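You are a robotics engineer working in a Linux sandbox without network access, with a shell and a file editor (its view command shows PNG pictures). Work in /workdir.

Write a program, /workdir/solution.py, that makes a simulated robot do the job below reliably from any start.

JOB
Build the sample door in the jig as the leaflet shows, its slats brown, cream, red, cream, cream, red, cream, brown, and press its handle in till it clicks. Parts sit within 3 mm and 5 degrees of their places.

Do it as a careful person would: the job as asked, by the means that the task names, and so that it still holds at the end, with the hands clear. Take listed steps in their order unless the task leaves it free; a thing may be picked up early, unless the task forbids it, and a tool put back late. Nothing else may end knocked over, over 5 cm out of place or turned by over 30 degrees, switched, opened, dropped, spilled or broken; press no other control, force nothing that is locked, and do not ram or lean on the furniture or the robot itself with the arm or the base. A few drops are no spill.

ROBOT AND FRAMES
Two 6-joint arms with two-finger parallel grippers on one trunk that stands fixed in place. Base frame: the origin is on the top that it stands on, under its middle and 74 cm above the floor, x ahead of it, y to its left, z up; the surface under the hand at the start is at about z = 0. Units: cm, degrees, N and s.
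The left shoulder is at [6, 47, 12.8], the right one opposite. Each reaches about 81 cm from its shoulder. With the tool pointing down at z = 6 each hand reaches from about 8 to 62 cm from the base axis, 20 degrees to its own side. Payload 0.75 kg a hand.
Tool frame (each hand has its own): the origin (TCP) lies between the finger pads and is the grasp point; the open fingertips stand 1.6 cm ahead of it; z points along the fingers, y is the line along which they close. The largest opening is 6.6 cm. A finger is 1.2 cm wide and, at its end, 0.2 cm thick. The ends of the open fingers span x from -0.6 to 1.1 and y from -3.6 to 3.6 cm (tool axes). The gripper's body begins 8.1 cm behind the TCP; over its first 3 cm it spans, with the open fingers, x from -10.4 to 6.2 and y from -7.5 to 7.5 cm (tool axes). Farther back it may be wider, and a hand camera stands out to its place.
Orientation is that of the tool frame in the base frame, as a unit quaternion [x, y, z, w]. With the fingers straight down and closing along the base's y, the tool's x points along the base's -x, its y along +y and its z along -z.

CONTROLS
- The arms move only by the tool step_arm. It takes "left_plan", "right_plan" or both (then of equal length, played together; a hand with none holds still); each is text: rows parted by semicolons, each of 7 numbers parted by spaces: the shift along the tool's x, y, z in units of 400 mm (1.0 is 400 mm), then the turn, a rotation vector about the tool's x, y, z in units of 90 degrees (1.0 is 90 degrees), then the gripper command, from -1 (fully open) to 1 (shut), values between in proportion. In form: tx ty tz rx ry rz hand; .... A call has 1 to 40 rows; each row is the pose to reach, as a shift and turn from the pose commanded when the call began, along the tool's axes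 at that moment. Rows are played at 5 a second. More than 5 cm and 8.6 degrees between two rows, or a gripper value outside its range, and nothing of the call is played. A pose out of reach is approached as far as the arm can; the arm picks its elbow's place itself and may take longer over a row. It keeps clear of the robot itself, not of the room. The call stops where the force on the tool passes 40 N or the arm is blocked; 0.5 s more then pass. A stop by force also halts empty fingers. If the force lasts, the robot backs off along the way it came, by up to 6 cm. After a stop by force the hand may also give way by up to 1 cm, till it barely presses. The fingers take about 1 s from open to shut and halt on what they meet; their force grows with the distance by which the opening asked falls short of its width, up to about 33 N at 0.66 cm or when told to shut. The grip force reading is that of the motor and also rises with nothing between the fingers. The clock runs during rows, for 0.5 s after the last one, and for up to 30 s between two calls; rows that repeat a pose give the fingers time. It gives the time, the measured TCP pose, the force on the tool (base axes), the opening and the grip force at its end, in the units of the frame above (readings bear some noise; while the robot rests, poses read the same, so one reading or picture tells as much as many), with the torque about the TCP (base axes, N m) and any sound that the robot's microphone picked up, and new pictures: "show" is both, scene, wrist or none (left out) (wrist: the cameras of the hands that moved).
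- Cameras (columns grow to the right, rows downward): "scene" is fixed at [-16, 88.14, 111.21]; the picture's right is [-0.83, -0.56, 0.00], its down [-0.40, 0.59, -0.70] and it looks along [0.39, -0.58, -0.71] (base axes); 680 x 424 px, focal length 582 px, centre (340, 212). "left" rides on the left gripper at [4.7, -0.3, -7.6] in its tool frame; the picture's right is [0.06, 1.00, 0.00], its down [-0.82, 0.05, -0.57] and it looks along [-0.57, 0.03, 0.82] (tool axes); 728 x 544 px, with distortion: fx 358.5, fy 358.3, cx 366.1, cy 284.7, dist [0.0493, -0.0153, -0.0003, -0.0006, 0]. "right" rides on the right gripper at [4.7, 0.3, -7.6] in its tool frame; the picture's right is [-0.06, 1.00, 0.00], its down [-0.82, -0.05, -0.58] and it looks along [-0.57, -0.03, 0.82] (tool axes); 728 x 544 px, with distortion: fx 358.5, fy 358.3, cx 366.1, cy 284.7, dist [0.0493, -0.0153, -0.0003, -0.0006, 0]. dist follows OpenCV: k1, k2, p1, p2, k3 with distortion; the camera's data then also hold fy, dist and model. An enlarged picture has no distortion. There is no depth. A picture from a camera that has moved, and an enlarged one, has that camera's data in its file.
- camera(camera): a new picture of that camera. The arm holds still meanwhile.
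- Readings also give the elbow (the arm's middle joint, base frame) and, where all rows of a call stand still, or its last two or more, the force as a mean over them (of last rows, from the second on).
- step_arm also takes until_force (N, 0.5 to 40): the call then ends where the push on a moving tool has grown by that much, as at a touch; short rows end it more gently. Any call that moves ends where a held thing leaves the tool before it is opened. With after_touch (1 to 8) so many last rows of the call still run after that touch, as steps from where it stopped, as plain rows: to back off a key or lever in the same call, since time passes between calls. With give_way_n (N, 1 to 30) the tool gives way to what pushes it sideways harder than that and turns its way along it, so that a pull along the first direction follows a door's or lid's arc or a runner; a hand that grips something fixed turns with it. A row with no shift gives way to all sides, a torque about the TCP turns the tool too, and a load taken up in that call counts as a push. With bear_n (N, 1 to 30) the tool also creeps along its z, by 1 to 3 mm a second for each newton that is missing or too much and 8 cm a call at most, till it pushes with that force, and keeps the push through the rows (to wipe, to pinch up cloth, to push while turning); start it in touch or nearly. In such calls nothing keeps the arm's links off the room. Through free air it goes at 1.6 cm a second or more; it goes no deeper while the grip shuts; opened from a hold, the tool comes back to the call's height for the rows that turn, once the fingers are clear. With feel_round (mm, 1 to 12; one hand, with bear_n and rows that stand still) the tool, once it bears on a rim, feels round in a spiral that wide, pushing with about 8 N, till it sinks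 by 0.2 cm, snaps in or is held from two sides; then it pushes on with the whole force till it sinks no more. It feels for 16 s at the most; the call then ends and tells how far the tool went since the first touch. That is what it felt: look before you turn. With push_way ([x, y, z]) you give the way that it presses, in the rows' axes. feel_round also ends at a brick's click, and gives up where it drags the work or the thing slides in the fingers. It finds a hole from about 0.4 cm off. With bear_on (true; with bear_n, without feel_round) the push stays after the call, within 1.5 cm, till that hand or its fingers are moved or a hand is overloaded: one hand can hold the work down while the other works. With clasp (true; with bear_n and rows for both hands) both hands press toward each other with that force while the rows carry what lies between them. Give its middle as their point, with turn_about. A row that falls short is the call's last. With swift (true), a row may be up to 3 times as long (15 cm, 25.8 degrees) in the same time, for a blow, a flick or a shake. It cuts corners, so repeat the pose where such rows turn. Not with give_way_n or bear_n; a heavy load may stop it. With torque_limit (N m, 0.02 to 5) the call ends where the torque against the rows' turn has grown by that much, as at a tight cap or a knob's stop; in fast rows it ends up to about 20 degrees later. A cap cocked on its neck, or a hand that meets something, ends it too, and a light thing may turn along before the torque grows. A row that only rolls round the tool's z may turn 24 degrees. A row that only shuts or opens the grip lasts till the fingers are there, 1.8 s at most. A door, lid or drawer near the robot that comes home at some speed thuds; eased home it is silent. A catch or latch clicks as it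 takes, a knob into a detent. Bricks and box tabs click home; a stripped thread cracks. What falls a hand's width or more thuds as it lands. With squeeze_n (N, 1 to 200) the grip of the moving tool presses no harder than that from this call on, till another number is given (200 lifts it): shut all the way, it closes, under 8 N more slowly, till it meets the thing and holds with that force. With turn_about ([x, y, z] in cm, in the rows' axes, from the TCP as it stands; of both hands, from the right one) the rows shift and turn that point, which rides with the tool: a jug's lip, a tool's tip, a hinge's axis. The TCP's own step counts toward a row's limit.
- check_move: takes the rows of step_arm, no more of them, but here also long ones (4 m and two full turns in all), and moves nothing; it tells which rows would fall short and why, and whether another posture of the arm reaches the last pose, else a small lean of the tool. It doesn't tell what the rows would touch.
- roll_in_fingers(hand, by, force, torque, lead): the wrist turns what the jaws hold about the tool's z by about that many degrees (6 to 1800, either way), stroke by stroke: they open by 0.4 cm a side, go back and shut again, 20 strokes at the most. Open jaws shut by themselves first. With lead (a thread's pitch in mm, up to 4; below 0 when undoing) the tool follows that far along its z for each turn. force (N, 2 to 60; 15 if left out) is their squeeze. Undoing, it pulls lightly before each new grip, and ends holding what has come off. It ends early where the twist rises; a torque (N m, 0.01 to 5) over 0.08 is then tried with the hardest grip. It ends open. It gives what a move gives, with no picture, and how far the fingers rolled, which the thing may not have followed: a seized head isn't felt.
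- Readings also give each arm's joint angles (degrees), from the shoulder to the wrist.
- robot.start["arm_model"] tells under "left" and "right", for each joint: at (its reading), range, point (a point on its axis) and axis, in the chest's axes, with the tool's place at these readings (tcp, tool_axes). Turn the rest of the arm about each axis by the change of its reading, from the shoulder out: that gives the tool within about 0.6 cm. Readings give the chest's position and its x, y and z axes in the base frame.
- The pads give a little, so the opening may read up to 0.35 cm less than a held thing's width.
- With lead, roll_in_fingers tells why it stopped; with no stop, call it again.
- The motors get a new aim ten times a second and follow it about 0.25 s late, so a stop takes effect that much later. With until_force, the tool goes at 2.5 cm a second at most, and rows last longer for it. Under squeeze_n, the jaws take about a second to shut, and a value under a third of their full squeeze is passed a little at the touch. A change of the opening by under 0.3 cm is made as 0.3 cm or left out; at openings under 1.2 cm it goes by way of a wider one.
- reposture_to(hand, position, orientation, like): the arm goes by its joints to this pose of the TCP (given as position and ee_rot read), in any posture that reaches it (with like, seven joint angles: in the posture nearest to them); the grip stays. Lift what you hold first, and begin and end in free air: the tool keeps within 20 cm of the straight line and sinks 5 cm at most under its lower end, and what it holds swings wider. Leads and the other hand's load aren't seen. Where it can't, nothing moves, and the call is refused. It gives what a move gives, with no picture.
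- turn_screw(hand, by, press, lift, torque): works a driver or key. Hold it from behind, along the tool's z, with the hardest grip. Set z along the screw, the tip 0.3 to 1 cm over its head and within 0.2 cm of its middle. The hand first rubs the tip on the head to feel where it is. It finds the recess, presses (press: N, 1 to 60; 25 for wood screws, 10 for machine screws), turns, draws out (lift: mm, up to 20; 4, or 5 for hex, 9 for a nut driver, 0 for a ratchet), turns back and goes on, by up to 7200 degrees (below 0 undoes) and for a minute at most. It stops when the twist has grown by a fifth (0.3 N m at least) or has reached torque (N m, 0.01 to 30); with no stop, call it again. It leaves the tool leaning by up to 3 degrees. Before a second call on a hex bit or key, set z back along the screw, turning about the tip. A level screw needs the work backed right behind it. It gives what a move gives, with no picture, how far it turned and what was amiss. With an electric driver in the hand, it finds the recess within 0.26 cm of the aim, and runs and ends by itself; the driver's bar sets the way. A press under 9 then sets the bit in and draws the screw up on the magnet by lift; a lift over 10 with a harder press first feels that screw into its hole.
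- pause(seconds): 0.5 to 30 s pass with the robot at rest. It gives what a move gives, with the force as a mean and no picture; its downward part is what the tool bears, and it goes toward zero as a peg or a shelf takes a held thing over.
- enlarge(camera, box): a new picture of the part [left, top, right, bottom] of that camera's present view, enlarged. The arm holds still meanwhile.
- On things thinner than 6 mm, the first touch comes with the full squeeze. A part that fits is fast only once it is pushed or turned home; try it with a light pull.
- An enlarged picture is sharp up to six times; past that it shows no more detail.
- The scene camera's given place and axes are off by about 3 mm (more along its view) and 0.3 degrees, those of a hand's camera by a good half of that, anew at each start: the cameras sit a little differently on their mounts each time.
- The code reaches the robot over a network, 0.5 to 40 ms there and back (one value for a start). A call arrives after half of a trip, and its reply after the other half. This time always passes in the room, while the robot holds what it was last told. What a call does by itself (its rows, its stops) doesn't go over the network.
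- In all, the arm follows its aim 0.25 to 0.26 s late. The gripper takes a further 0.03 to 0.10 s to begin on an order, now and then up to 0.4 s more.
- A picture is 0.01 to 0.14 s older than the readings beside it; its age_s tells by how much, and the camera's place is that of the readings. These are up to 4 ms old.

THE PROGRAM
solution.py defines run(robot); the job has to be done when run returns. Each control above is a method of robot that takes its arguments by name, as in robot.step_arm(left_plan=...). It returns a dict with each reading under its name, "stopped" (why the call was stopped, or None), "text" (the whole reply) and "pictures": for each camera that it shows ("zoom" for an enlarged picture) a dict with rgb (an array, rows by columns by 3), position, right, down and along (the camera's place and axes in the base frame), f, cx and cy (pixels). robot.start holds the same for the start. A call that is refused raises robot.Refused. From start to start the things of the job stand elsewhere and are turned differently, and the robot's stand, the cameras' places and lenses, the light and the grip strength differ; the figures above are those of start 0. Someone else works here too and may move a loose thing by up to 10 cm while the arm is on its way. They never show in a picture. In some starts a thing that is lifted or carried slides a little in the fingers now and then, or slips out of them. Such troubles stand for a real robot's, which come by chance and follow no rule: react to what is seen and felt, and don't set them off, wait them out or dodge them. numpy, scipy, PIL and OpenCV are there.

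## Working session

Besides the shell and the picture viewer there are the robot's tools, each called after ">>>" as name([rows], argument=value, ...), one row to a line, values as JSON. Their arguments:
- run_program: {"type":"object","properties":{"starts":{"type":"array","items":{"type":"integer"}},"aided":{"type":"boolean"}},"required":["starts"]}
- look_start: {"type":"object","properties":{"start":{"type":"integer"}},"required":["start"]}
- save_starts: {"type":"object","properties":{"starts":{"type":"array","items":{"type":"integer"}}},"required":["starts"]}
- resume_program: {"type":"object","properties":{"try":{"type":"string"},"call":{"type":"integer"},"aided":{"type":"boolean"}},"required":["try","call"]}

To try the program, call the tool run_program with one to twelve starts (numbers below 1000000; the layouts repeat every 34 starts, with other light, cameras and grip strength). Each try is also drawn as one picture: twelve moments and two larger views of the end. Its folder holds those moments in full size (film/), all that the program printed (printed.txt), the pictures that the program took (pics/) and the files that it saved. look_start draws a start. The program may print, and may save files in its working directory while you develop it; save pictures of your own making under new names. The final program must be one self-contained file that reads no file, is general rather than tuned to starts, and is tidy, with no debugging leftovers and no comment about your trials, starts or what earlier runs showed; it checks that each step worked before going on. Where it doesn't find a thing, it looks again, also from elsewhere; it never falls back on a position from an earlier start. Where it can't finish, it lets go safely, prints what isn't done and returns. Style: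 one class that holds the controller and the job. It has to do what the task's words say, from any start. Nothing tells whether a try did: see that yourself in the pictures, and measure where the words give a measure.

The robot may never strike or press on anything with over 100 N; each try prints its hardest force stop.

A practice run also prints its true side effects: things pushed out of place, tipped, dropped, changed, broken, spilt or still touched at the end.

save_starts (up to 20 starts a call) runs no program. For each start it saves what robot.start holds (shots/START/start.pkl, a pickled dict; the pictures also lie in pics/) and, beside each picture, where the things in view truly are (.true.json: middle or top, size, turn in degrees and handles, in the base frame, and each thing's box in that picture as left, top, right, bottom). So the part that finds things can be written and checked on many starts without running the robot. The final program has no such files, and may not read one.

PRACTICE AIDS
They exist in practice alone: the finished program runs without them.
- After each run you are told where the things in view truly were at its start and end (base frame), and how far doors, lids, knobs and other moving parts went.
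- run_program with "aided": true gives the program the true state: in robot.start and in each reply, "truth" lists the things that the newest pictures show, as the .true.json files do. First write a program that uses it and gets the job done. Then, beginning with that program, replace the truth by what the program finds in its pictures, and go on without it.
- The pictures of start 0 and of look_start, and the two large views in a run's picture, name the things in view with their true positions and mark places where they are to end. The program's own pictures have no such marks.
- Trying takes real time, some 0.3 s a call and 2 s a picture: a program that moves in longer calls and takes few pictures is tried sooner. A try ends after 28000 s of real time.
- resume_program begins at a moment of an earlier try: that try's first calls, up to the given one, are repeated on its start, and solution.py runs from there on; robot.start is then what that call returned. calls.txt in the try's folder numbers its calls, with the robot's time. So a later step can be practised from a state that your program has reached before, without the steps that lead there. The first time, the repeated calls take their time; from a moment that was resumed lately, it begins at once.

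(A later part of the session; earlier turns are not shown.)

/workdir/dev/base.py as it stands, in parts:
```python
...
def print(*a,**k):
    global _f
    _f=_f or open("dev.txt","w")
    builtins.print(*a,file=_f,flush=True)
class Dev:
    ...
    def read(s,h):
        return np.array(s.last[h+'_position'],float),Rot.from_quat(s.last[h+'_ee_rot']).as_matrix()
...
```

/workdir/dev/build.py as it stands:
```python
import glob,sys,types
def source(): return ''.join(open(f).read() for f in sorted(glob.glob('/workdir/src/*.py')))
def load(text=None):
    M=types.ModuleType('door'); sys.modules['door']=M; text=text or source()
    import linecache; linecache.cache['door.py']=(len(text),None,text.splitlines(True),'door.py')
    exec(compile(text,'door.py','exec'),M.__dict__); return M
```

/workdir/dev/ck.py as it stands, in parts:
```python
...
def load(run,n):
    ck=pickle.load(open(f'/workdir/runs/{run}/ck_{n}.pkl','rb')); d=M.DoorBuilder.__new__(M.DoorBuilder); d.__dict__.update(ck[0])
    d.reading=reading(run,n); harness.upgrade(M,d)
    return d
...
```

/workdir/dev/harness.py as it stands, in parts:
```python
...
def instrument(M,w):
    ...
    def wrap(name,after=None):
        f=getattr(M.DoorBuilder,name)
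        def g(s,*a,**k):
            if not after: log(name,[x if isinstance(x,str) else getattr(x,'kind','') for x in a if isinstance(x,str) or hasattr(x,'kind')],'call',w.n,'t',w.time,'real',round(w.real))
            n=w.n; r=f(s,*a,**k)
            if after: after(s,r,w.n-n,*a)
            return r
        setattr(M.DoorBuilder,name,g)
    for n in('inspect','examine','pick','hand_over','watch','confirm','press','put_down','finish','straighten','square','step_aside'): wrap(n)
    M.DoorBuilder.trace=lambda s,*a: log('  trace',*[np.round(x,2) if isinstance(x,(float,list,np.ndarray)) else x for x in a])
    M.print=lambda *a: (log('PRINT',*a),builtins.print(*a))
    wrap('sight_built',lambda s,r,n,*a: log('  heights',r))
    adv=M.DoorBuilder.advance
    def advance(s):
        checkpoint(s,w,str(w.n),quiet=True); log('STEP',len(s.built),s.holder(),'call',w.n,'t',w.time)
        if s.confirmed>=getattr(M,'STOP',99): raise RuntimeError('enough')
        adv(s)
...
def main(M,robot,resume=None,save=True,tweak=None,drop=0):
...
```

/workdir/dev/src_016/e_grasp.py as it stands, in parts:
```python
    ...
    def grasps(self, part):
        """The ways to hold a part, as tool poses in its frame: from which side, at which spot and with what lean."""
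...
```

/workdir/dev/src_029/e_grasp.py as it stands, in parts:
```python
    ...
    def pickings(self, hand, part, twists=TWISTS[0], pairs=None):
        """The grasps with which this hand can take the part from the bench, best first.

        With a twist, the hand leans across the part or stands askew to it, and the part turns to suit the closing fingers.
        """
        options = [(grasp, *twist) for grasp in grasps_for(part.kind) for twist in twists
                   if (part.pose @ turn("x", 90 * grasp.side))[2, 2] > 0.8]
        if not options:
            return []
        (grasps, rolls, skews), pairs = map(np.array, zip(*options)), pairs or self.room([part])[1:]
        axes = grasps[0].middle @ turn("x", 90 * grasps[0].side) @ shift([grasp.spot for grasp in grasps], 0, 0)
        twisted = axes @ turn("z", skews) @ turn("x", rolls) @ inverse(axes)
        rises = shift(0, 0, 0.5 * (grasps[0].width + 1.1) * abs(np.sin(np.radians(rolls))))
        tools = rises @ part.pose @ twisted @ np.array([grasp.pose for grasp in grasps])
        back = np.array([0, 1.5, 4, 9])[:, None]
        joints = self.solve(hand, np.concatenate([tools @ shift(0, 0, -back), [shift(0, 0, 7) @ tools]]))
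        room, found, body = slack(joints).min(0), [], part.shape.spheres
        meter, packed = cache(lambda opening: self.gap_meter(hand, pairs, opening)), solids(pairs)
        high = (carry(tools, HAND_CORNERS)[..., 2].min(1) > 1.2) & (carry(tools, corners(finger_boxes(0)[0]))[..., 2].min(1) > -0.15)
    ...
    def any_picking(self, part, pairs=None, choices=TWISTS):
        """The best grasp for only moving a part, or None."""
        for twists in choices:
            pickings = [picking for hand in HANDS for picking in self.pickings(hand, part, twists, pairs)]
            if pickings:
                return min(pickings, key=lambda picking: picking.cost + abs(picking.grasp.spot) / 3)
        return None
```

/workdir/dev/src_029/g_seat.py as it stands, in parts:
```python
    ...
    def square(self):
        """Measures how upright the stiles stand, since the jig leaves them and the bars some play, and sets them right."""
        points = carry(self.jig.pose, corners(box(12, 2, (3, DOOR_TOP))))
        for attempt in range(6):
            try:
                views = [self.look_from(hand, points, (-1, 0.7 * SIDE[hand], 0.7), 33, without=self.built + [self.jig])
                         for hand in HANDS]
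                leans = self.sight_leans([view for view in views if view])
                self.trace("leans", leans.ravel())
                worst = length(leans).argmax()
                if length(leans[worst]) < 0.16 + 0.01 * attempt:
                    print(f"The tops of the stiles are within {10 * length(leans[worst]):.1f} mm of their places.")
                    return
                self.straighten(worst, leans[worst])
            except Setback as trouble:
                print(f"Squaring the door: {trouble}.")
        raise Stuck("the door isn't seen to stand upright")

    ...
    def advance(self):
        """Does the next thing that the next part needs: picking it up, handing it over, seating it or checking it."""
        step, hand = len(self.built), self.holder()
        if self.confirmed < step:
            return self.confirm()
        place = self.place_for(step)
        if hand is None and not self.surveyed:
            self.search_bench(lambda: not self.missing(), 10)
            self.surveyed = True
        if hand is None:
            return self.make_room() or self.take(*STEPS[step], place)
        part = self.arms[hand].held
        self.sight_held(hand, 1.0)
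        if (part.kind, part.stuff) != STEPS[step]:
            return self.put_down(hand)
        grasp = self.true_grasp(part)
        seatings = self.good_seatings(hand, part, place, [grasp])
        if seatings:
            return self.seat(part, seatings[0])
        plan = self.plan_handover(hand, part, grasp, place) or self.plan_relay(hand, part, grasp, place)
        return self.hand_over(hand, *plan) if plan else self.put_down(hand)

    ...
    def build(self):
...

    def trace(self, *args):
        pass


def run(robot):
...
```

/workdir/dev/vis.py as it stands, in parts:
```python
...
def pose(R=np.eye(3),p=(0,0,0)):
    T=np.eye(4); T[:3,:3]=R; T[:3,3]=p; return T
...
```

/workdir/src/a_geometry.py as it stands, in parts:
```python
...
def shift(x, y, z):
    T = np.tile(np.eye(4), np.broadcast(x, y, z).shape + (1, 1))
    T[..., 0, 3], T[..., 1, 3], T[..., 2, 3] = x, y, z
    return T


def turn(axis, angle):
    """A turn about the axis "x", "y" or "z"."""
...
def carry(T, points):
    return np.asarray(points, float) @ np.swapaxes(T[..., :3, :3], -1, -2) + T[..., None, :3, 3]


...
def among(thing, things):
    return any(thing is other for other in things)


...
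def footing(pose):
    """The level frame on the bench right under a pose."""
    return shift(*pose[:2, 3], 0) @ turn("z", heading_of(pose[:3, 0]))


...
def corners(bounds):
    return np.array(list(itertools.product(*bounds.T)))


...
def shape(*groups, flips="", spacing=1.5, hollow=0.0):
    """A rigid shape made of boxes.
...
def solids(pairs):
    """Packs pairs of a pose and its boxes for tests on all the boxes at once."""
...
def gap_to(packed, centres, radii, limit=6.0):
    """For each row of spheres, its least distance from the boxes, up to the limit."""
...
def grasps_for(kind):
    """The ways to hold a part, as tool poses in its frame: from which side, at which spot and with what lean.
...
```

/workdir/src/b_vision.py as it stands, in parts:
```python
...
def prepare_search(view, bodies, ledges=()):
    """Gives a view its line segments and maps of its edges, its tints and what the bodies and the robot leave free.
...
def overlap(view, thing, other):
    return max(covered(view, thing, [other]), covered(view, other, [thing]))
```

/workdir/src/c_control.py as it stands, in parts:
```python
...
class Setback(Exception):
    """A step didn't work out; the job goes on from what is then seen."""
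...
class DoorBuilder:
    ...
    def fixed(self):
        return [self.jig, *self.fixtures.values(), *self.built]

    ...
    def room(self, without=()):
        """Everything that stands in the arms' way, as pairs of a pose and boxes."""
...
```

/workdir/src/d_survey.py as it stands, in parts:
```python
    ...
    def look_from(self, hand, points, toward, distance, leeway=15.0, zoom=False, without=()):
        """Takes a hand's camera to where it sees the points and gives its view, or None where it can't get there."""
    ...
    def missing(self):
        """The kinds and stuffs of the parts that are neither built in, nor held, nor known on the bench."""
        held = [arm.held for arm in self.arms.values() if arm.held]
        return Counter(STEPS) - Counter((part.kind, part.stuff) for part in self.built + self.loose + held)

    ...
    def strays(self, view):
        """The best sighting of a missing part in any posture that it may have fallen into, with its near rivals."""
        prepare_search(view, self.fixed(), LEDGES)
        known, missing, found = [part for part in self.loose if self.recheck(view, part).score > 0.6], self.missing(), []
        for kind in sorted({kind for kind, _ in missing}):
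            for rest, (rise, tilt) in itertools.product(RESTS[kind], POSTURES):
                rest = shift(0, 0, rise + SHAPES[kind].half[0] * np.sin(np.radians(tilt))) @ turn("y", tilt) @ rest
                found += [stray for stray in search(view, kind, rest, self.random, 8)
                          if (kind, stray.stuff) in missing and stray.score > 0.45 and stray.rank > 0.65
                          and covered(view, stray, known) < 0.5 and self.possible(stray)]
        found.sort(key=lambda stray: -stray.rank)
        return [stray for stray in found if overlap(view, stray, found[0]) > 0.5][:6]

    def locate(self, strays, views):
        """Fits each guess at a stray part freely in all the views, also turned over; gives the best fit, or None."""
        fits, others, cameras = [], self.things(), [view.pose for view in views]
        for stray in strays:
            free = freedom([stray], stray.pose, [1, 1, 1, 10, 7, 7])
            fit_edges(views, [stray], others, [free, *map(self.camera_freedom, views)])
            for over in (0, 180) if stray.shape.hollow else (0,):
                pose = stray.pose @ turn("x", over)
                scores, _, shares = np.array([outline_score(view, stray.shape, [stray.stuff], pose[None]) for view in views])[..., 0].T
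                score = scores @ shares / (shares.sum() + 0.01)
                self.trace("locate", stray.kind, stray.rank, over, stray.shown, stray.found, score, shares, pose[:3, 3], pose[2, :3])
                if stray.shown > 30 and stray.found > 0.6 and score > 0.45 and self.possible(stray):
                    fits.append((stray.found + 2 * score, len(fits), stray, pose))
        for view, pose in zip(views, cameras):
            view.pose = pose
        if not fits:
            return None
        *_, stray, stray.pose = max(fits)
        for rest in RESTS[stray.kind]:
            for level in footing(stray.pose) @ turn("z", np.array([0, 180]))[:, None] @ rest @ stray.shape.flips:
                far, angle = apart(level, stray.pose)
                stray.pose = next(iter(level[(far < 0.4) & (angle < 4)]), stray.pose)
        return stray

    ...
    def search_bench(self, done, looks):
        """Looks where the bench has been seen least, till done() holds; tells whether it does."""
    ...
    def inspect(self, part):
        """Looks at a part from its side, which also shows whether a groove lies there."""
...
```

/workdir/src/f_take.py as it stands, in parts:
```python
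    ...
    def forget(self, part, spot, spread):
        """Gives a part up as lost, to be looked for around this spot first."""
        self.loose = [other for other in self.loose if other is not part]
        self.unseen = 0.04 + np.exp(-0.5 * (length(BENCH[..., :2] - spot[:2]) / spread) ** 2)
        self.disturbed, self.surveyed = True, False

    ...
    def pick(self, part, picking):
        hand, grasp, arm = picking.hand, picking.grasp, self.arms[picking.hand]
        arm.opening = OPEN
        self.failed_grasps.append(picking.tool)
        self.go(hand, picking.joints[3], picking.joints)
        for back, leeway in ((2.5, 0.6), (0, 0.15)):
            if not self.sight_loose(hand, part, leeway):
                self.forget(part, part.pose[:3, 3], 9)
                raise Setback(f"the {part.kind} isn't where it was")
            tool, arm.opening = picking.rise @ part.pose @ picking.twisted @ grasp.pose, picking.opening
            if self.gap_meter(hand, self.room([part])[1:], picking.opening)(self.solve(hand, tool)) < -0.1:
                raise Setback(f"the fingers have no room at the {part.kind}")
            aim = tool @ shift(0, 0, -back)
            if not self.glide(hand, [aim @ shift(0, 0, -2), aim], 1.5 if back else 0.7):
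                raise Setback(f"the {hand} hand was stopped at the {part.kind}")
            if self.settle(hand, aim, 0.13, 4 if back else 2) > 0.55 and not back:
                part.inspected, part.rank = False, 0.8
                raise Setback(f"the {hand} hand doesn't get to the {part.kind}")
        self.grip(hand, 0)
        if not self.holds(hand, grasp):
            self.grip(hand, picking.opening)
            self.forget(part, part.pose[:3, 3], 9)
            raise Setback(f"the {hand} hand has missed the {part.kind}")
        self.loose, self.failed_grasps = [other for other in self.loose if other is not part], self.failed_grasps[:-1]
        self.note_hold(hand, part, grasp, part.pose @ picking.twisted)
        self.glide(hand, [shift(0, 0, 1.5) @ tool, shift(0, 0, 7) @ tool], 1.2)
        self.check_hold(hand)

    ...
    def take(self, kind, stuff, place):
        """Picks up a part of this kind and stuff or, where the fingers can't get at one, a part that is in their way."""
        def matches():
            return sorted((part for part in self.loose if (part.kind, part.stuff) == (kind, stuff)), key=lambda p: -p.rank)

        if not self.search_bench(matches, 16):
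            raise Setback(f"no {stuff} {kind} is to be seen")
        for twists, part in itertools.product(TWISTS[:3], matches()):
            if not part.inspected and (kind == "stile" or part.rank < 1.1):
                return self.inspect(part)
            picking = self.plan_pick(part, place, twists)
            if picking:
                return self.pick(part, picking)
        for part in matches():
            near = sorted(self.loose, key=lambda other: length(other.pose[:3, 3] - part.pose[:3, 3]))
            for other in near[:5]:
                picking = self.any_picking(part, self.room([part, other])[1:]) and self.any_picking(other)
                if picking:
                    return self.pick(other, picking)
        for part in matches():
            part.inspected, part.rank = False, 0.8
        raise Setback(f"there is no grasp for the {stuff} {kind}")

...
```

```bash
cd /workdir; sed -i "s/'inspect','examine','pick'/'inspect','hunt','pick'/" dev/harness.py; cat dev/edit.py; cat dev/lg.sh; cat dev/t_stray.py; cat dev/ck.py; dev/lg.sh 029_start57 | sed -n 1,60p | cut -c1-200
```

```text
"""edit.py: reads stdin with blocks '@@ file' followed by defs; replaces same-named defs (top level or methods) or appends."""
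import sys,re,ast,textwrap
def spans(text):
    out={}; L=text.splitlines(True)
    starts=[(i,m) for i,l in enumerate(L) if (m:=re.match(r'^(    )?def (\w+)',l))]
    top=None
    for i,m in starts:
        ind=len(m.group(1) or '')
        if ind==4:
            k=i
            while k>=0 and not re.match(r'^(def|class) ',L[k]): k-=1
            if k>=0 and L[k].startswith('def'): continue
        j=i+1
        while j<len(L) and (not L[j].strip() or len(L[j])-len(L[j].lstrip())>ind): j+=1
        while not L[j-1].strip(): j-=1
        out[(ind,m.group(2))]=(i,j)
    return out,L
import glob
for block in re.split(r'^@@ *',sys.stdin.read(),flags=re.M)[1:]:
    head,body=block.split('\n',1); head=head.split(); S,B=spans(body); after=head[0] if head else None
    if after=='delete':
        for name in head[1:]:
            for f in sorted(glob.glob('/workdir/src/*.py')):
                s,L=spans(open(f).read())
                for k in[(0,name),(4,name)]:
                    if k in s:
                        a,b=s[k]
                        while a>0 and not L[a-1].strip(): a-=1
                        open(f,'w').write(''.join(L[:a]+L[b:])); print('deleted',name)
        continue
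    for key,(i,j) in sorted(S.items(),key=lambda t:t[1]):
        new=B[i:j]; done=False
        for f in sorted(glob.glob('/workdir/src/*.py')):
            s,L=spans(open(f).read())
            if key in s: a,b=s[key]; open(f,'w').write(''.join(L[:a]+new+L[b:])); done=True; break
        if not done:
            for f in sorted(glob.glob('/workdir/src/*.py')):
                s,L=spans(open(f).read())
                if (key[0],after) in s: a,b=s[(key[0],after)]; open(f,'w').write(''.join(L[:b]+['\n']*(1 if key[0] else 2)+new+L[b:])); done=True; break
        if not done: print('NOT PLACED',key)
        after=key[1]
#!/bin/bash
# lg.sh run [from call] [to call] : compact log
grep -v "^  fit\|^  settle\|^  grip\|stops so far: [0-9]*, the hardest at [0-9]* N'\]$" /workdir/runs/$1/dev.txt | cut -c1-230 | sed -e 's/ real [0-9]*//' | awk '/^STEP/{printf "\n%s |",$0;next}{gsub(/ t [0-9.]+/,"");printf " %s;",$0}'; echo
from ck import *
import time,os
run,ck=sys.argv[1],int(sys.argv[2]); P=pictures(run); C=calls(run); d=load(run,ck); ims=[]
for a in sys.argv[3:]:
    if a.startswith('-'):
        d.loose=[p for p in d.loose if p.kind!=a[1:]]
print(d.missing(),[(p.kind,p.stuff,p.pose[:2,3].round().tolist()) for p in d.loose if p.kind!='slat'])
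for n in [int(a) for a in sys.argv[3:] if a[0]!='-']:
    v=view_at(d,run,n,P,C); d.sight_jig(v); v.pose=d.camera_pose(v.hand,v.read); t=time.time(); S=d.strays(v)
    print(n,'%.1fs'%(time.time()-t),' | '.join(f'{s.stuff} {s.kind} {s.pose[:3,3].round(1)} t{np.degrees(np.arcsin(abs(s.pose[2,0]))):.0f} u{s.pose[2,2]:.0f} s{s.score:.2f} sh{s.share:.2f}' for s in S[:3]))
    im=show.overlay(M,v,S[:1]) if S else v.rgb[...,::-1].copy(); ims.append(show.label(cv2.resize(im,None,fx=.66,fy=.66,interpolation=cv2.INTER_AREA),str(n)))
cv2.imwrite('/tmp/m1.png',show.grid(ims,3))
if '+' in os.environ.get('L',''):
    M.DoorBuilder.trace=lambda s,*a: print('   ',*[np.round(x,2) if isinstance(x,(float,list,np.ndarray)) else x for x in a])
    V=[view_at(d,run,int(n),P,C) for n in os.environ['L'].split('+')]
    for v in V[1:]: M.prepare_search(v,d.fixed(),M.LEDGES)
    s=d.locate(d.strays(V[0]),V); print(s and s.pose)
    if s: cv2.imwrite('/tmp/m2.png',show.grid([show.overlay(M,v,[s],d.fixed(),crop=40,size=(480,360)) for v in V],3))
import pickle,numpy as np,sys,glob
sys.path.insert(0,'/workdir/dev'); import build,harness; M=build.load()
np.set_printoptions(suppress=True,precision=2,linewidth=200)
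def calls(run): return pickle.load(open(f'/workdir/runs/{run}/calls.pkl','rb'))
def load(run,n):
    ck=pickle.load(open(f'/workdir/runs/{run}/ck_{n}.pkl','rb')); d=M.DoorBuilder.__new__(M.DoorBuilder); d.__dict__.update(ck[0])
    d.reading=reading(run,n); harness.upgrade(M,d)
    return d
def reading(run,n): return [r for m,name,k,r in calls(run) if m<=n and 'left_position' in r][-1]
import json,cv2,show
def pictures(run):
    F=sorted(f for f in glob.glob(f'/workdir/runs/{run}/pics/*.png') if not f.split('/')[-1].startswith('000_')); F.sort(key=lambda f:int(f.split('/')[-1].split('_')[0]))
    C=[(n,k['camera'],name) for n,name,k,r in calls(run) if name in('camera','enlarge')]
    assert len(F)==len(C),(len(F),len(C))
    return {n:(h,f) for (n,h,_),f in zip(C,F)}
def view_at(d,run,n,P=None,C=None):
    h,f=(P or pictures(run))[n]; j=json.load(open(f[:-4]+'.json')); j['rgb']=cv2.imread(f)[...,::-1].copy()
    d.reading=[r for m,name,k,r in (C or calls(run)) if m<=n and 'left_position' in r][-1]
    class R:
        camera=staticmethod(lambda camera:dict(pictures={camera:j}))
    d.robot=R; return d.take_picture(h)
 step_aside ['left'] call 16; SURVEY 97.2 [41.07 10.  ] offset [ 0.13 -0.03] worst 0.5 minrank 1.08 FLIP stile ['leaflet', 'stand'];
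STEP 0 None call 56 t 97.2 | inspect ['stile'] call 56;
STEP 0 None call 58 t 101.2 | pick ['stile'] call 58;
STEP 0 right call 67 t 115.2 | hand_over ['right'] call 68;
STEP 0 left call 83 t 136.1 | watch ['stile'] call 84;   trace thread 0 [ 1.27  0.04 -1.93 -1.93 -0.02 -2.03] [-0.57 -1.8   1.1 ];
STEP 1 None call 100 t 161.0 | confirm [] call 100;   heights [-0.03 -0.03];
STEP 1 None call 101 t 161.0 | inspect ['stile'] call 101;
STEP 1 None call 103 t 165.3 | pick ['stile'] call 103;
STEP 1 right call 112 t 178.4 | watch ['stile'] call 113;   DROP stile call 115 [ 49. -21.  17.] [-0.6 -0.7 -0.4] jig [41. 10.]; PRINT Part 2: the right arm was stopped on its way.;
STEP 1 None call 120 t 193.1 | inspect ['stile'] call 122;
STEP 1 None call 124 t 200.5 | pick ['stile'] call 124;
STEP 1 right call 134 t 214.5 | watch ['stile'] call 135; step_aside ['left'] call 136;   trace thread 0 [ 1.4   0.02 -1.86 -1.8   0.05 -1.97] [ 0.03 -1.91 -0.53];
STEP 2 None call 156 t 254.3 | confirm [] call 156;   heights [0.02 0.02];
STEP 2 None call 157 t 254.3 | pick ['rail'] call 157; step_aside ['right'] call 157;
STEP 2 left call 172 t 281.9 | hand_over ['left'] call 173;
STEP 2 right call 187 t 299.8 | watch ['rail'] call 188;   DROP rail call 190 [31.  3. 28.] [-0.5 -0.5 -0.7] jig [41. 10.];   note ['heard: thud']; PRINT Part 3: the right arm was stopped on its way.;
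STEP 2 None call 194 t 311.4 | inspect ['rail'] call 214;
STEP 2 None call 217 t 355.1 | pick ['rail'] call 217;
STEP 2 right call 225 t 368.5 | hand_over ['right'] call 226;
STEP 2 left call 241 t 385.3 | watch ['rail'] call 242;   trace thread 0 [ 7.93  0.07 -1.65 -8.07  0.12 -1.65] [-0.01  0.02 -0.18];
STEP 3 None call 256 t 412.1 | confirm [] call 256;   heights None;   heights [1.86 1.82]; press ['rail'] call 259;   heights [2.18 2.13];   trace press 0.0 0.9 -0.16 False;   trace press 0.5 7.6 0.01
```

```bash
cd /workdir; python - <<'EOF'
import re
def sub(f,a,b,n=1):
    s=open(f).read(); assert s.count(a)>=1,(f,a); s=s.replace(a,b) if n==0 else s.replace(a,b,n); open(f,'w').write(s)
sub('src/f_take.py','''                part.inspected, part.rank = False, 0.8
                raise Setback(f"the {hand} hand doesn't get''','''                self.mistrust(part)
                raise Setback(f"the {hand} hand doesn't get''')
sub('src/f_take.py','''        for part in matches():
            part.inspected, part.rank = False, 0.8
''','''        for part in matches():
            self.mistrust(part)
''')
sub('src/e_grasp.py','''        options = [(grasp, *twist) for grasp in grasps_for(part.kind) for twist in twists
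                   if (part.pose @ turn("x", 90 * grasp.side))[2, 2] > 0.8]
''','''        upper = (part.pose @ turn("x", 90 * np.arange(4)))[:, 2, 2].argmax()
        options = [(grasp, *twist) for grasp in grasps_for(part.kind) if grasp.side == upper for twist in twists]
''')
sub('src/e_grasp.py','turn("x", 90 * grasps[0].side) @ shift([grasp.spot','turn("x", 90 * upper) @ shift([grasp.spot')
sub('src/g_seat.py','self.search_bench(lambda: not self.missing(), 10)','self.search_bench(lambda: not self.missing(), 14)')
sub('src/g_seat.py','''                except Setback as trouble:
                    print(f"Part {self''','''                except (Setback, self.robot.Refused) as trouble:
                    print(f"Part {self''')
EOF
python dev/edit.py <<'EOF'
@@ forget
    def mistrust(self, part):
        """Has a part looked at afresh before it is tried again."""
        part.inspected, part.rank = False, 0.8
        if part.examined:
            self.forget(part, part.pose[:3, 3], 9)

    def make_room(self):
        """Picks up a part that lies in the door's way or that the door would put out of reach; False if there is none."""
        door = (self.jig.pose, DOOR_HULL)
        pairs = self.room(self.loose)[1:] + [door]
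        for part in self.loose:
            in_the_way = gap_to(solids([door]), carry(part.pose, part.shape.spheres[:, :3]), np.zeros(1)) < 0.3
            if in_the_way or (part.kind != "stile" and not self.any_picking(part, pairs, TWISTS[:1])):
                if not part.inspected and part.rank < 1.1:
                    self.inspect(part)
                    return True
                picking = self.any_picking(part)
                if picking:
                    self.pick(part, picking)
                    return True
        return False
EOF
cat > solution.py <<'EOF'
import sys; sys.path.insert(0,'/workdir/dev')
from harness import *
M=build.load(); M.STOP=4
def run(robot): main(M,robot,resume=('029_start57',194))
EOF
python -c "
import sys; sys.path.insert(0,'dev'); import build; build.load()"
```

```text
(no output)
```

>>> resume_program(try="029_start57", call=194)

```text
start 57: the program ran to its end; ended at 527 s after 127 calls; force stops 0; side effects: none; picture: runs/030_start57/film.png
truly, at the start (base frame, cm): grooved oak stile middle [37.1, -19.1, 1.0], turned -104.0 degrees; grooved oak stile middle [45.4, -28.9, 1.0], turned -90.0 degrees; plain oak rail middle [23.7, 12.9, 1.5], turned -116.0 degrees; walnut slat middle [43.0, 39.8, 0.8], turned -88.0 degrees; maple slat middle [13.9, 29.8, 0.8], turned -109.0 degrees; cherry slat middle [47.9, 38.6, 0.8], turned -80.0 degrees; maple slat middle [39.3, 37.5, 0.8], turned -93.0 degrees; plain oak rail middle [14.2, -29.6, 1.5], turned -175.0 degrees; maple slat middle [50.8, 20.4, 0.8], turned -86.0 degrees; cherry slat middle [25.8, 35.1, 0.8], turned -62.0 degrees; maple slat middle [33.4, 51.4, 0.8], turned 88.0 degrees; walnut slat middle [32.4, 16.4, 0.8], turned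 -95.0 degrees; slotted oak rail middle [53.3, -36.5, 1.5], turned 178.0 degrees; brass carrying handle middle [54.8, 1.0, 0.7], turned 84.0 degrees; leaflet middle [67.4, 43.0, 13.3], turned -90.0 degrees
truly, at the end (base frame, cm): grooved oak stile middle [41.0, 19.1, 12.8], turned 90.0 degrees; grooved oak stile middle [41.0, 0.9, 12.8], turned -90.0 degrees; plain oak rail middle [41.0, 10.1, 4.5], turned 90.0 degrees; walnut slat middle [41.0, 10.0, 6.8], turned 90.0 degrees; maple slat middle [13.9, 29.8, 0.8], turned -109.0 degrees; cherry slat middle [47.9, 38.6, 0.8], turned -80.0 degrees; maple slat middle [39.3, 37.5, 0.8], turned -93.0 degrees; plain oak rail middle [14.2, -29.6, 1.5], turned -175.0 degrees; maple slat middle [50.8, 20.4, 0.8], turned -86.0 degrees; cherry slat middle [25.8, 35.1, 0.8], turned -62.0 degrees; maple slat middle [33.4, 51.4, 0.8], turned 88.0 degrees; walnut slat middle [32.5, 19.0, 0.8], turned -96.0 degrees; slotted oak rail middle [53.3, -36.5, 1.5], turned 178.0 degrees; brass carrying handle middle [54.8, 1.0, 0.7], turned 84.0 degrees; leaflet middle [67.4, 43.0, 13.3], turned -90.0 degrees
```

```bash
cd /workdir; dev/lg.sh 030_start57 | cut -c1-900
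```

```text
STEP 2 None call 194 t 0 | hunt [] call 196; hunt [] call 199;   trace locate rail 0.89 0 143.0 0.54 0.33 [0.97 0.97 0.97] [32.19 18.18  0.31] [ 0.02 -0.02  1.  ];   trace locate rail 0.84 0 160.0 0.42 -0.13 [0.97 0.38 0.97] [32.49 15.5   4.17] [-0.15  0.01  0.99];   trace locate rail 0.82 0 143.0 0.58 0.32 [0.97 0.97 0.97] [32.27 18.23  0.33] [-0.01  0.    1.  ];   trace locate rail 0.81 0 138.0 0.55 0.32 [0.97 0.97 0.97] [32.49 18.23  0.38] [ 0.   -0.16  0.99];   trace locate rail 0.8 0 155.0 0.44 0.06 [0.97 0.72 0.97] [32.07 15.81  2.58] [-0.02 -0.04  1.  ];   trace locate rail 0.78 0 154.0 0.4 -0.23 [0.97 0.41 0.97] [31.59 15.12  5.23] [ 0.08 -0.13  0.99]; hunt [] call 206; hunt [] call 208; hunt [] call 210; hunt [] call 212; hunt [] call 214; hunt [] call 216; hunt [] call 218; hunt [] call 220; hunt [] call 222;   trace locate rail 0.68 0 120.0 1.0 0.64 [0.51 0.87 0.66] [38.03 11.
STEP 2 left call 237 t 404.3 | hand_over ['left'] call 238;
STEP 2 right call 252 t 423.9 | watch ['rail'] call 253;   trace thread 0 [ 8.09 -0.06 -1.74 -7.91 -0.08 -1.68] [0.76 0.21 0.1 ];
STEP 3 None call 270 t 458.4 | confirm [] call 270;   heights [ 0.03 -0.  ];
STEP 3 None call 271 t 458.4 | pick ['slat'] call 271;
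STEP 3 left call 281 t 474.8 | hand_over ['left'] call 282;
STEP 3 right call 304 t 502.2 | watch ['slat'] call 305;   trace thread 0 [ 8.01 -0.21 -1.62 -7.99 -0.07 -1.58] [-1.18  0.16 -0.48];
STEP 4 None call 320 t 526.9 | confirm [] call 320;   heights [-0.02 -0.1 ];
STEP 4 None call 321 t 526.9 | Traceback (most recent call last):;   File "/workdir/dev/harness.py", line 140, in main;     d.build();     ~~~~~~~^^;   File "door.py", line 2107, in build;     self.advance();     ~~~~~~~~~~~~^^;   File "/workdir/dev/harness.py", line 70, in advance;     if s.confirmed>=getattr(M,'STOP',99): raise RuntimeError('enough');                                           ^^^^^^^^^^^^^^^^^^^^^^^^^^^^; RuntimeError: enough; ; end 526.9 211;
```

```bash
cd /workdir; python - <<'EOF'
def sub(f,a,b,n=1):
    s=open(f).read(); assert s.count(a)>=1,(f,a); s=s.replace(a,b) if n==0 else s.replace(a,b,n); open(f,'w').write(s)
sub('src/d_survey.py','''        found.sort(key=lambda stray: -stray.rank)
        return [stray for stray in found if overlap(view, stray, found[0]) > 0.5][:6]
''','''        return sorted(found, key=lambda stray: -stray.rank)
''')
sub('src/d_survey.py','''"""The best sighting of a missing part in any posture that it may have fallen into, with its near rivals."""''','''"""Sightings of missing parts in any posture that they may have fallen into, best first."""''')
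EOF
python dev/edit.py <<'EOF'
@@ locate
    def examine(self, strays, view):
        """Makes sure of a stray part, and of how it lies, from both its sides; strays are the guesses from a first view."""
        guess, views = strays[0], [view]
        points, side = carry(guess.pose, corners(guess.shape.bounds)), footing(guess.pose)[:3, 1]
        self.loose.append(guess)
        for sign in (1, -1):
            looks = (self.look_from(hand, points, sign * side + (0, 0, 1.3), 26, 12, without=[guess])
                     for hand in HANDS[::1 if guess.pose[1, 3] > 0 else -1])
            views += itertools.islice(filter(None, looks), 1)
        self.loose.pop()
        for other in views[1:]:
            prepare_search(other, self.fixed(), LEDGES)
        stray = self.locate(strays, views) if len(views) > 1 else None
        if stray:
            stray.rank, stray.inspected, stray.examined = 1.3, True, True
            self.loose = [part for part in self.loose if min(overlap(other, stray, part) for other in views) < 0.5] + [stray]

    def hunt(self, view):
        """Looks in a view for the missing parts, however they lie, and examines the two likeliest spots."""
        strays = self.strays(view)
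        for _ in range(2):
            rivals = [stray for stray in strays if overlap(view, stray, strays[0]) > 0.5]
            if rivals:
                self.examine(rivals[:6], view)
            strays = [stray for stray in strays if not among(stray, rivals) and (stray.kind, stray.stuff) in self.missing()]
EOF
sed -i "s/'inspect','hunt','pick'/'inspect','examine','pick'/" dev/harness.py
dev/lg.sh 029_start65 | cut -c1-330 | grep -n "DROP\|PRINT" | head -40; ls runs/029_start65/ck_* | wc -l
```

```text
3:STEP 0 left call 52 t 89.3 | put_down ['left'] call 53;   DROP slotted rail call 54 [26. -3. 10.] [-0.5 -0.8  0. ] jig [41. 10.]; PRINT Part 1: the left arm was stopped on its way.;
14:STEP 2 right call 144 t 222.5 | hand_over ['right'] call 145;   DROP rail call 146 [23. -7. 14.] [ 1.   0.1 -0.2] jig [41. 10.]; PRINT Part 3: the right arm was stopped on its way.;
21:STEP 3 left call 205 t 320.3 | hand_over ['left'] call 206; step_aside ['right'] call 206;   DROP slat call 208 [53. 30. 15.] [-0.2 -1.   0.1] jig [41. 10.];   note ['heard: thud']; PRINT Part 4: the left arm was stopped on its way.;
23:STEP 3 None call 218 t 341.2 | pick ['slat'] call 218; PRINT Part 4: the fingers have no room at the slat.;
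38:STEP 5 right call 350 t 557.2 | watch ['slat'] call 351;   DROP slat call 353 [35. 13. 26.] [-0.2  0.8 -0.5] jig [41. 10.];   note ['heard: thud']; PRINT Part 6: the right arm was stopped on its way.;
45:STEP 6 None call 414 t 647.4 | pick ['slat'] call 414; PRINT Part 7: the fingers have no room at the slat.;
56:STEP 7 None call 552 t 878.8 | pick ['slat'] call 552; PRINT Part 8: the fingers have no room at the slat.;
57:STEP 7 None call 554 t 882.9 | PRINT Part 8: no oak rail is to be seen.;
60:STEP 7 None call 613 t 988.3 | pick ['slat'] call 613; PRINT Part 8: the left hand has missed the slat.;
64:STEP 7 None call 692 t 1114.7 | PRINT Part 8: no oak rail is to be seen.;
65:STEP 7 None call 744 t 1204.5 | PRINT Part 8: no oak rail is to be seen.;
66:STEP 7 None call 778 t 1272.1 | PRINT Part 8: no oak rail is to be seen.;
69:STEP 7 right call 841 t 1395.2 | watch ['rail'] call 842;   DROP rail call 844 [ 52. -12.  39.] [ 0.3  0.9 -0.4] jig [41. 10.];   note ['heard: thud, thud']; PRINT Part 8: the right arm was stopped on its way.;
77:STEP 8 left call 927 t 1544.1 | hand_over ['left'] call 928; step_aside ['right'] call 928;   DROP slat call 930 [57. 30. 15.] [-0.1  1.  -0.2] jig [41. 10.]; PRINT Part 9: the left arm was stopped on its way.;
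85:STEP 9 left call 1018 t 1673.9 | watch ['slat'] call 1019;   DROP slat call 1021 [37. 16. 28.] [-0.1  1.   0.1] jig [41. 10.]; PRINT Part 10: the left arm was stopped on its way.;
88:STEP 10 None call 1045 t 1709.4 | PRINT Part 11: no cream slat is to be seen.;
89:STEP 10 None call 1077 t 1768.6 | PRINT Part 11: no cream slat is to be seen.;
90:STEP 10 None call 1110 t 1828.0 | PRINT Part 11: no cream slat is to be seen.;
91:STEP 10 None call 1143 t 1896.4 | PRINT Part 11: no cream slat is to be seen.;
92:STEP 10 None call 1176 t 1958.8 | PRINT Part 11: no cream slat is to be seen.;
93:STEP 10 None call 1208 t 2017.3 | PRINT Part 11: no cream slat is to be seen.;
94:STEP 10 None call 1242 t 2079.5 | PRINT Part 11: no cream slat is to be seen.;
94
```

```bash
cd /workdir; cat > dev/final.py <<'EOF'
import sys,re; sys.path.insert(0,'/workdir/dev'); import build
s=build.source()
s=s.replace('''
    def trace(self, *args):
        pass
''','')
s=''.join(l for l in s.splitlines(True) if 'self.trace(' not in l)
assert 'trace' not in s
open('/workdir/solution.py','w').write(s); compile(s,'solution.py','exec'); print(len(s.splitlines()),'lines')
EOF
python dev/final.py; python -m pyflakes solution.py 2>&1 | head; tail -12 solution.py
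```

```text
2121 lines
python3.13: No module named pyflakes
                    with suppress(Setback):
                        self.recover()
            print("The door is built and its handle has clicked in.")
            self.square()
        except (Setback, Stuck) as trouble:
            left = ", ".join(f"{stuff} {kind}" for kind, stuff in STEPS[self.confirmed:])
            print(f"Not done: {trouble}." + (f" Not in place: {left}." if left else ""))
        self.finish()


def run(robot):
    DoorBuilder(robot).build()
```

>>> run_program(starts=[81,82])

```text
start 81: the program ran to its end; ended at 2083 s after 1529 calls; force stops 0; side effects: none; picture: runs/031_start81/film.png
truly, at the start (base frame, cm): grooved oak stile middle [25.6, -27.3, 1.0], turned -89.0 degrees; grooved oak stile middle [25.4, -41.5, 1.0], turned -114.0 degrees; plain oak rail middle [15.5, 7.4, 1.5], turned -165.0 degrees; walnut slat middle [28.0, 28.7, 0.8], turned -91.0 degrees; maple slat middle [15.6, 20.1, 0.8], turned -74.0 degrees; cherry slat middle [39.4, 28.0, 0.8], turned -96.0 degrees; maple slat middle [44.8, 19.3, 0.8], turned 86.0 degrees; plain oak rail middle [-6.2, -20.0, 1.5], turned -68.0 degrees; maple slat middle [43.2, -0.4, 0.8], turned 146.0 degrees; cherry slat middle [4.9, 23.8, 0.8], turned -128.0 degrees; maple slat middle [23.2, 24.2, 0.8], turned 80.0 degrees; walnut slat middle [33.4, 25.3, 0.8], turned -80.0 degrees; slotted oak rail middle [30.5, -20.2, 1.5], turned 4.0 degrees; brass carrying handle middle [9.3, -9.9, 0.7], turned -114.0 degrees; leaflet middle [57.4, 33.0, 13.3], turned -90.0 degrees
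truly, at the end (base frame, cm): grooved oak stile middle [30.9, -9.2, 12.8], turned -90.0 degrees; grooved oak stile middle [31.0, 9.1, 12.8], turned 90.0 degrees; plain oak rail middle [30.9, -0.3, 23.2], turned -90.0 degrees; walnut slat middle [31.0, 0.0, 6.8], turned 90.0 degrees; maple slat middle [30.9, -0.2, 19.3], turned 90.0 degrees; cherry slat middle [30.9, -0.2, 17.7], turned -90.0 degrees; maple slat middle [31.0, -0.1, 11.6], turned 90.0 degrees; plain oak rail middle [31.0, -0.2, 13.9], turned -90.0 degrees; maple slat middle [31.0, 0.0, 8.4], turned 90.0 degrees; cherry slat middle [31.0, 0.0, 10.0], turned 90.0 degrees; maple slat middle [31.0, -0.2, 16.2], turned -90.0 degrees; walnut slat middle [30.9, -0.3, 20.9], turned -90.0 degrees; slotted oak rail middle [31.0, 0.0, 4.5], turned -90.0 degrees; brass carrying handle middle [42.6, -42.5, 0.7], turned -123.0 degrees; leaflet middle [57.7, 33.0, 13.3], turned -89.0 degrees
Part 7: no free way for the left arm.
Part 10: the left arm was stopped on its way.
Part 14: the handle doesn't go in.
Part 14: the handle doesn't go in.
Part 14: the handle doesn't go in.
Part 14: the handle doesn't go in.
Part 14: the handle doesn't go in.
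Part 14: the handle doesn't go in.
Part 14: the handle doesn't go in.
Part 14: the handle doesn't go in.
Part 14: the handle doesn't go in.
Part 14: the handle doesn't go in.
Part 14: the handle doesn't go in.
Part 14: the handle doesn't go in.
Part 14: the handle doesn't go in.
Part 14: the handle doesn't go in.
Part 14: the handle doesn't go in.
Not done: the handle can't be brought into its place. Not in place: brass handle.

start 82: the program ran to its end; ended at 1216 s after 825 calls; force stops 0; side effects: none; picture: runs/031_start82/film.png
truly, at the start (base frame, cm): grooved oak stile middle [42.8, -30.6, 1.0], turned -93.0 degrees; grooved oak stile middle [42.2, -39.5, 1.0], turned -105.0 degrees; plain oak rail middle [17.4, -5.4, 1.5], turned 86.0 degrees; walnut slat middle [55.3, -7.5, 0.8], turned -11.0 degrees; maple slat middle [16.2, 14.8, 0.8], turned -72.0 degrees; cherry slat middle [51.5, 30.5, 0.8], turned -89.0 degrees; maple slat middle [38.5, 30.2, 0.8], turned -73.0 degrees; plain oak rail middle [7.8, -29.1, 1.5], turned 51.0 degrees; maple slat middle [55.3, 32.1, 0.8], turned -86.0 degrees; cherry slat middle [24.3, 34.5, 0.8], turned 86.0 degrees; maple slat middle [26.6, 2.0, 0.8], turned 56.0 degrees; walnut slat middle [53.3, 11.4, 0.8], turned -106.0 degrees; slotted oak rail middle [61.9, -18.2, 1.5], turned -22.0 degrees; brass carrying handle middle [41.1, -22.6, 0.7], turned 20.0 degrees; leaflet middle [67.8, 32.6, 13.3], turned -90.0 degrees
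truly, at the end (base frame, cm): grooved oak stile middle [41.0, -9.1, 12.8], turned -90.0 degrees; grooved oak stile middle [41.0, 9.1, 12.8], turned 90.0 degrees; plain oak rail middle [41.0, 0.0, 4.5], turned 90.0 degrees; walnut slat middle [41.0, 0.0, 20.9], turned 90.0 degrees; maple slat middle [41.0, 0.0, 19.3], turned 90.0 degrees; cherry slat middle [41.0, 0.0, 10.0], turned 90.0 degrees; maple slat middle [41.0, 0.0, 8.4], turned 90.0 degrees; plain oak rail middle [41.0, 0.0, 13.9], turned -90.0 degrees; maple slat middle [41.0, 0.0, 11.6], turned -90.0 degrees; cherry slat middle [41.0, 0.0, 17.7], turned -90.0 degrees; maple slat middle [41.0, 0.0, 16.2], turned 90.0 degrees; walnut slat middle [41.0, 0.0, 6.8], turned -90.0 degrees; slotted oak rail middle [41.0, 0.0, 23.2], turned -90.0 degrees; brass carrying handle middle [41.0, 0.0, 25.9], turned 89.0 degrees
Part 6: the slat has slipped out of the left hand.
Part 9: the slat has slipped out of the left hand.
Part 12: the right arm was stopped on its way.
Part 14: the right arm was stopped on its way.
The door is built and its handle has clicked in.
The tops of the stiles are within 0.7 mm of their places.
```

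```bash
cd /workdir; cat runs/031_start81/printed.txt | head -3; head -c 1500 runs/031_start81/calls.txt; ls runs/031_start81/pics/*.png | head -70 | xargs -n1 basename | tr '\n' ' '; cat dev/mont.py; cat dev/show.py
```

```text
Part 7: no free way for the left arm.
Part 10: the left arm was stopped on its way.
Part 14: the handle doesn't go in.
1 0.8 s reposture_to
2 4.0 s step_arm
3 4.0 s camera
4 6.3 s step_arm
5 6.3 s camera
6 7.9 s step_arm
7 8.0 s camera
8 11.0 s step_arm
9 11.1 s camera
10 14.7 s step_arm
11 14.7 s camera
12 16.7 s step_arm
13 16.7 s camera
14 20.4 s step_arm
15 20.5 s camera
16 21.3 s reposture_to
17 24.1 s step_arm
18 24.1 s camera
19 26.2 s step_arm
20 26.2 s camera
21 29.1 s step_arm
22 29.1 s camera
23 31.1 s step_arm
24 31.2 s camera
25 36.2 s step_arm
26 40.6 s step_arm
27 40.6 s camera
28 45.7 s step_arm
29 45.7 s camera
30 50.9 s step_arm
31 52.6 s step_arm
32 52.6 s camera
33 58.2 s step_arm
34 58.3 s camera
35 61.3 s step_arm
36 61.3 s camera
37 64.3 s step_arm
38 64.3 s camera
39 67.3 s step_arm
40 67.3 s camera
41 70.3 s step_arm
42 70.4 s camera
43 75.2 s step_arm
44 75.3 s enlarge
45 76.9 s step_arm
46 77.7 s step_arm
47 78.4 s step_arm
48 79.2 s step_arm
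49 79.9 s step_arm
50 79.9 s enlarge
51 81.3 s step_arm
52 82.2 s step_arm
53 82.9 s step_arm
54 84.1 s step_arm
55 84.8 s step_arm
56 86.8 s step_arm
57 86.8 s camera
58 91.8 s step_arm
59 91.8 s camera
60 94.2 s step_arm
61 95.1 s step_arm
62 96.7 s step_arm
63 102.2 s step_arm
64 103.7 s step_arm
65 103.8 s camera
66 109.3 s step_arm
67 109.4 s enlarge
68 111.2 s step_arm
69 111.2 s enlarge
70 112.6 s step_arm
71 113.3 s step_arm
72 114.5 s step_arm
73 115.2 s step_arm
74 117.2 s step_arm
75 117.2 s camera
76 122.7 s step_arm
77 124.1 s step_arm
78 124.1 s camera
79 130.3 s step_arm
80 131.8 s step_arm
81 131.8 s camera
82 1000_left.png 000_right.png 000_scene.png 003_left.png 006_left.png 008_left.png 010_left.png 013_left.png 015_left.png 018_left.png 021_right.png 024_right.png 026_right.png 028_right.png 032_right.png 035_left.png 039_right.png 042_left.png 044_right.png 047_right.png 049_left.png 052_left.png 054_zoom.png 061_zoom.png 069_left.png 072_left.png 079_right.png 082_zoom.png 084_zoom.png 091_right.png 095_right.png 099_left.png 1005_zoom.png 1006_right.png 1008_zoom.png 1009_right.png 100_right.png 1011_zoom.png 1012_right.png 1019_zoom.png 1020_right.png 1022_zoom.png 1023_right.png 1025_zoom.png 1026_right.png 102_left.png 1033_zoom.png 1034_right.png 1037_zoom.png 1038_right.png 103_right.png 1040_zoom.png 1041_right.png 1043_zoom.png 1044_right.png 1046_zoom.png 1047_right.png 1051_right.png 1054_zoom.png 1055_right.png 1062_zoom.png 1063_right.png 1065_zoom.png 1066_right.png 1068_zoom.png 1069_right.png 1076_zoom.png 1077_right.png 1079_zoom.png 1080_right.png import cv2,numpy as np,sys
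# usage: mont.py out cols scale rot files...
out,cols,sc,rot=sys.argv[1],int(sys.argv[2]),float(sys.argv[3]),int(sys.argv[4])
ims=[cv2.imread(f) for f in sys.argv[5:]]
if rot: ims=[cv2.rotate(i,cv2.ROTATE_180) for i in ims]
ims=[cv2.resize(i,None,fx=sc,fy=sc,interpolation=cv2.INTER_AREA if sc<1 else cv2.INTER_CUBIC) for i in ims]
H=max(i.shape[0] for i in ims);W=max(i.shape[1] for i in ims)
rows=(len(ims)+cols-1)//cols
M=np.zeros((rows*H,cols*W,3),np.uint8)
for k,i in enumerate(ims): M[k//cols*H:k//cols*H+i.shape[0],k%cols*W:k%cols*W+i.shape[1]]=i
cv2.imwrite(out,M)
import numpy as np, cv2
def overlay(M,view,bodies,others=(),sc=1.,crop=None,size=None):
    f=M.freedom([view],view.pose,[1,0,0,0,0,0]); s=M.visible_sites(view,list(bodies),list(others),[f])
    im=np.ascontiguousarray(view.rgb[...,::-1]); o=np.zeros(2)
    if crop is not None and len(s.pixel):
        lo=np.maximum(s.pixel.min(0)-crop,0).astype(int); hi=np.minimum(s.pixel.max(0)+crop,view.size).astype(int); im=im[lo[1]:hi[1],lo[0]:hi[0]]; o=lo
    if size: sc=min(size[0]/im.shape[1],size[1]/im.shape[0])
    im=cv2.resize(im,None,fx=sc,fy=sc,interpolation=cv2.INTER_CUBIC if sc>1 else cv2.INTER_AREA)
    for p,a in zip(s.pixel,s.along):
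        P=[tuple(np.round((((p+k*a*.6)-o+.5)*sc-.5)*16).astype(int).tolist()) for k in(-1,1)]
        cv2.line(im,P[0],P[1],(255,0,255),1,cv2.LINE_AA,4)
    return im
def label(im,t):
    cv2.putText(im,t,(3,13),0,.45,(0,0,0),3); cv2.putText(im,t,(3,13),0,.45,(0,255,255),1); return im
def grid(ims,cols):
    H=max(i.shape[0] for i in ims);W=max(i.shape[1] for i in ims); rows=(len(ims)+cols-1)//cols
    M=np.zeros((rows*H,cols*W,3),np.uint8)
    for k,i in enumerate(ims): M[k//cols*H:k//cols*H+i.shape[0],k%cols*W:k%cols*W+i.shape[1]]=i
    return M
```

```bash
cd /workdir/runs/031_start81/pics; python /workdir/dev/mont.py /tmp/m1.png 3 0.75 0 039_right.png 042_left.png 044_right.png 047_right.png 054_zoom.png 061_zoom.png; python /workdir/dev/mont.py /tmp/m2.png 3 0.75 0 $(ls *.png | sort -n | awk -F_ '$1>=69 && $1<260' | head -60 | sed -n '1,9p')
```

```text
(no output)
```

View /tmp/m1.png

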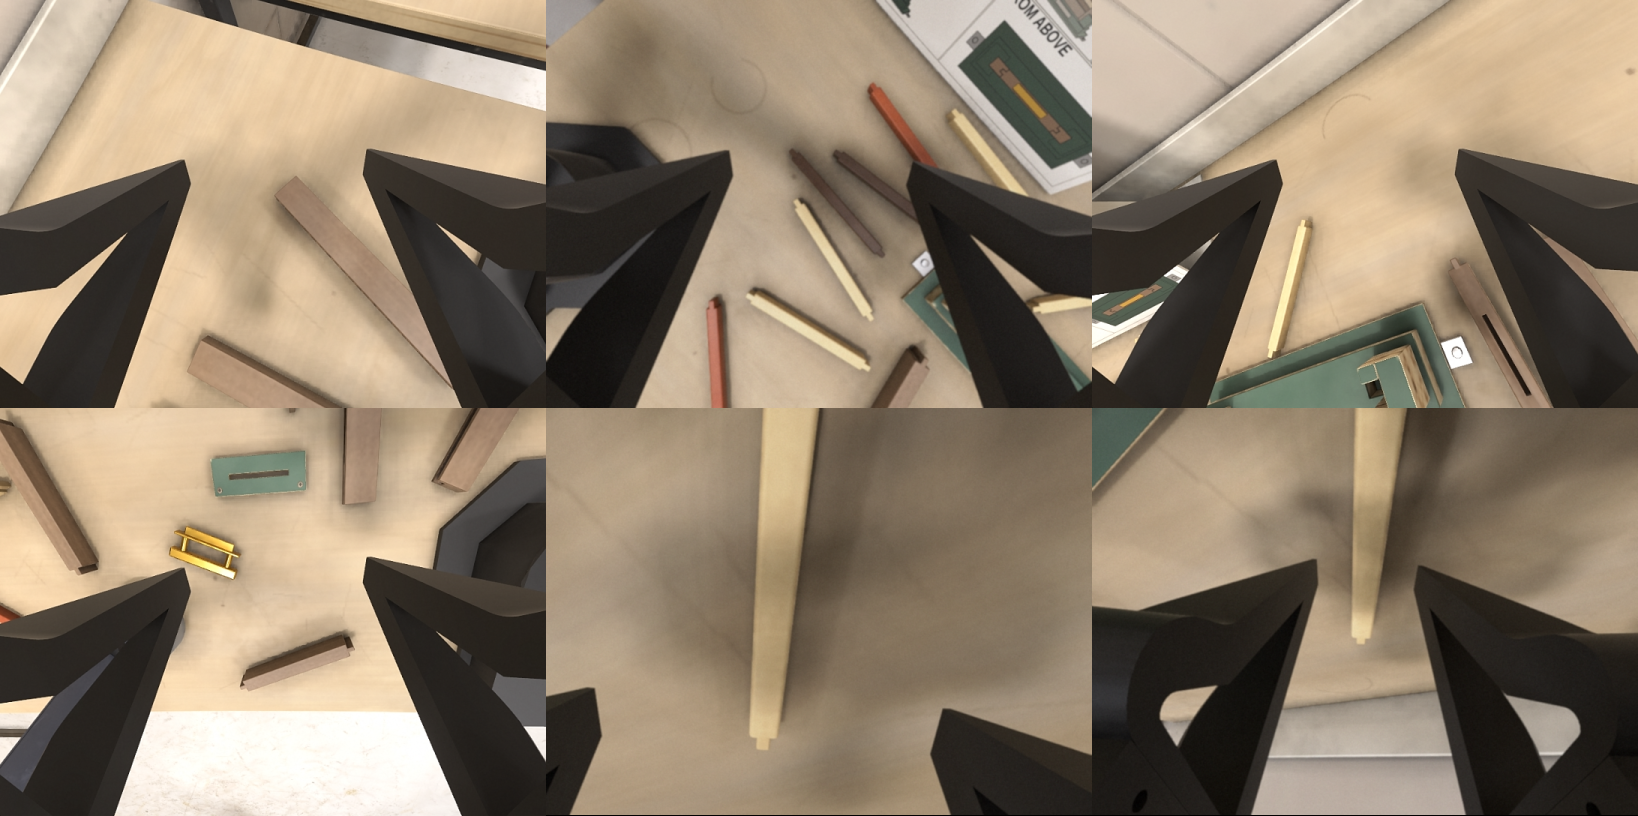

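```bash
cd /workdir; cp solution.py dev/solution_031.py; cat > solution.py <<'EOF'
import sys; sys.path.insert(0,'/workdir/dev')
from harness import *
M=build.load(); M.STOP=3
def run(robot): main(M,robot)
EOF
```

```text
(no output)
```

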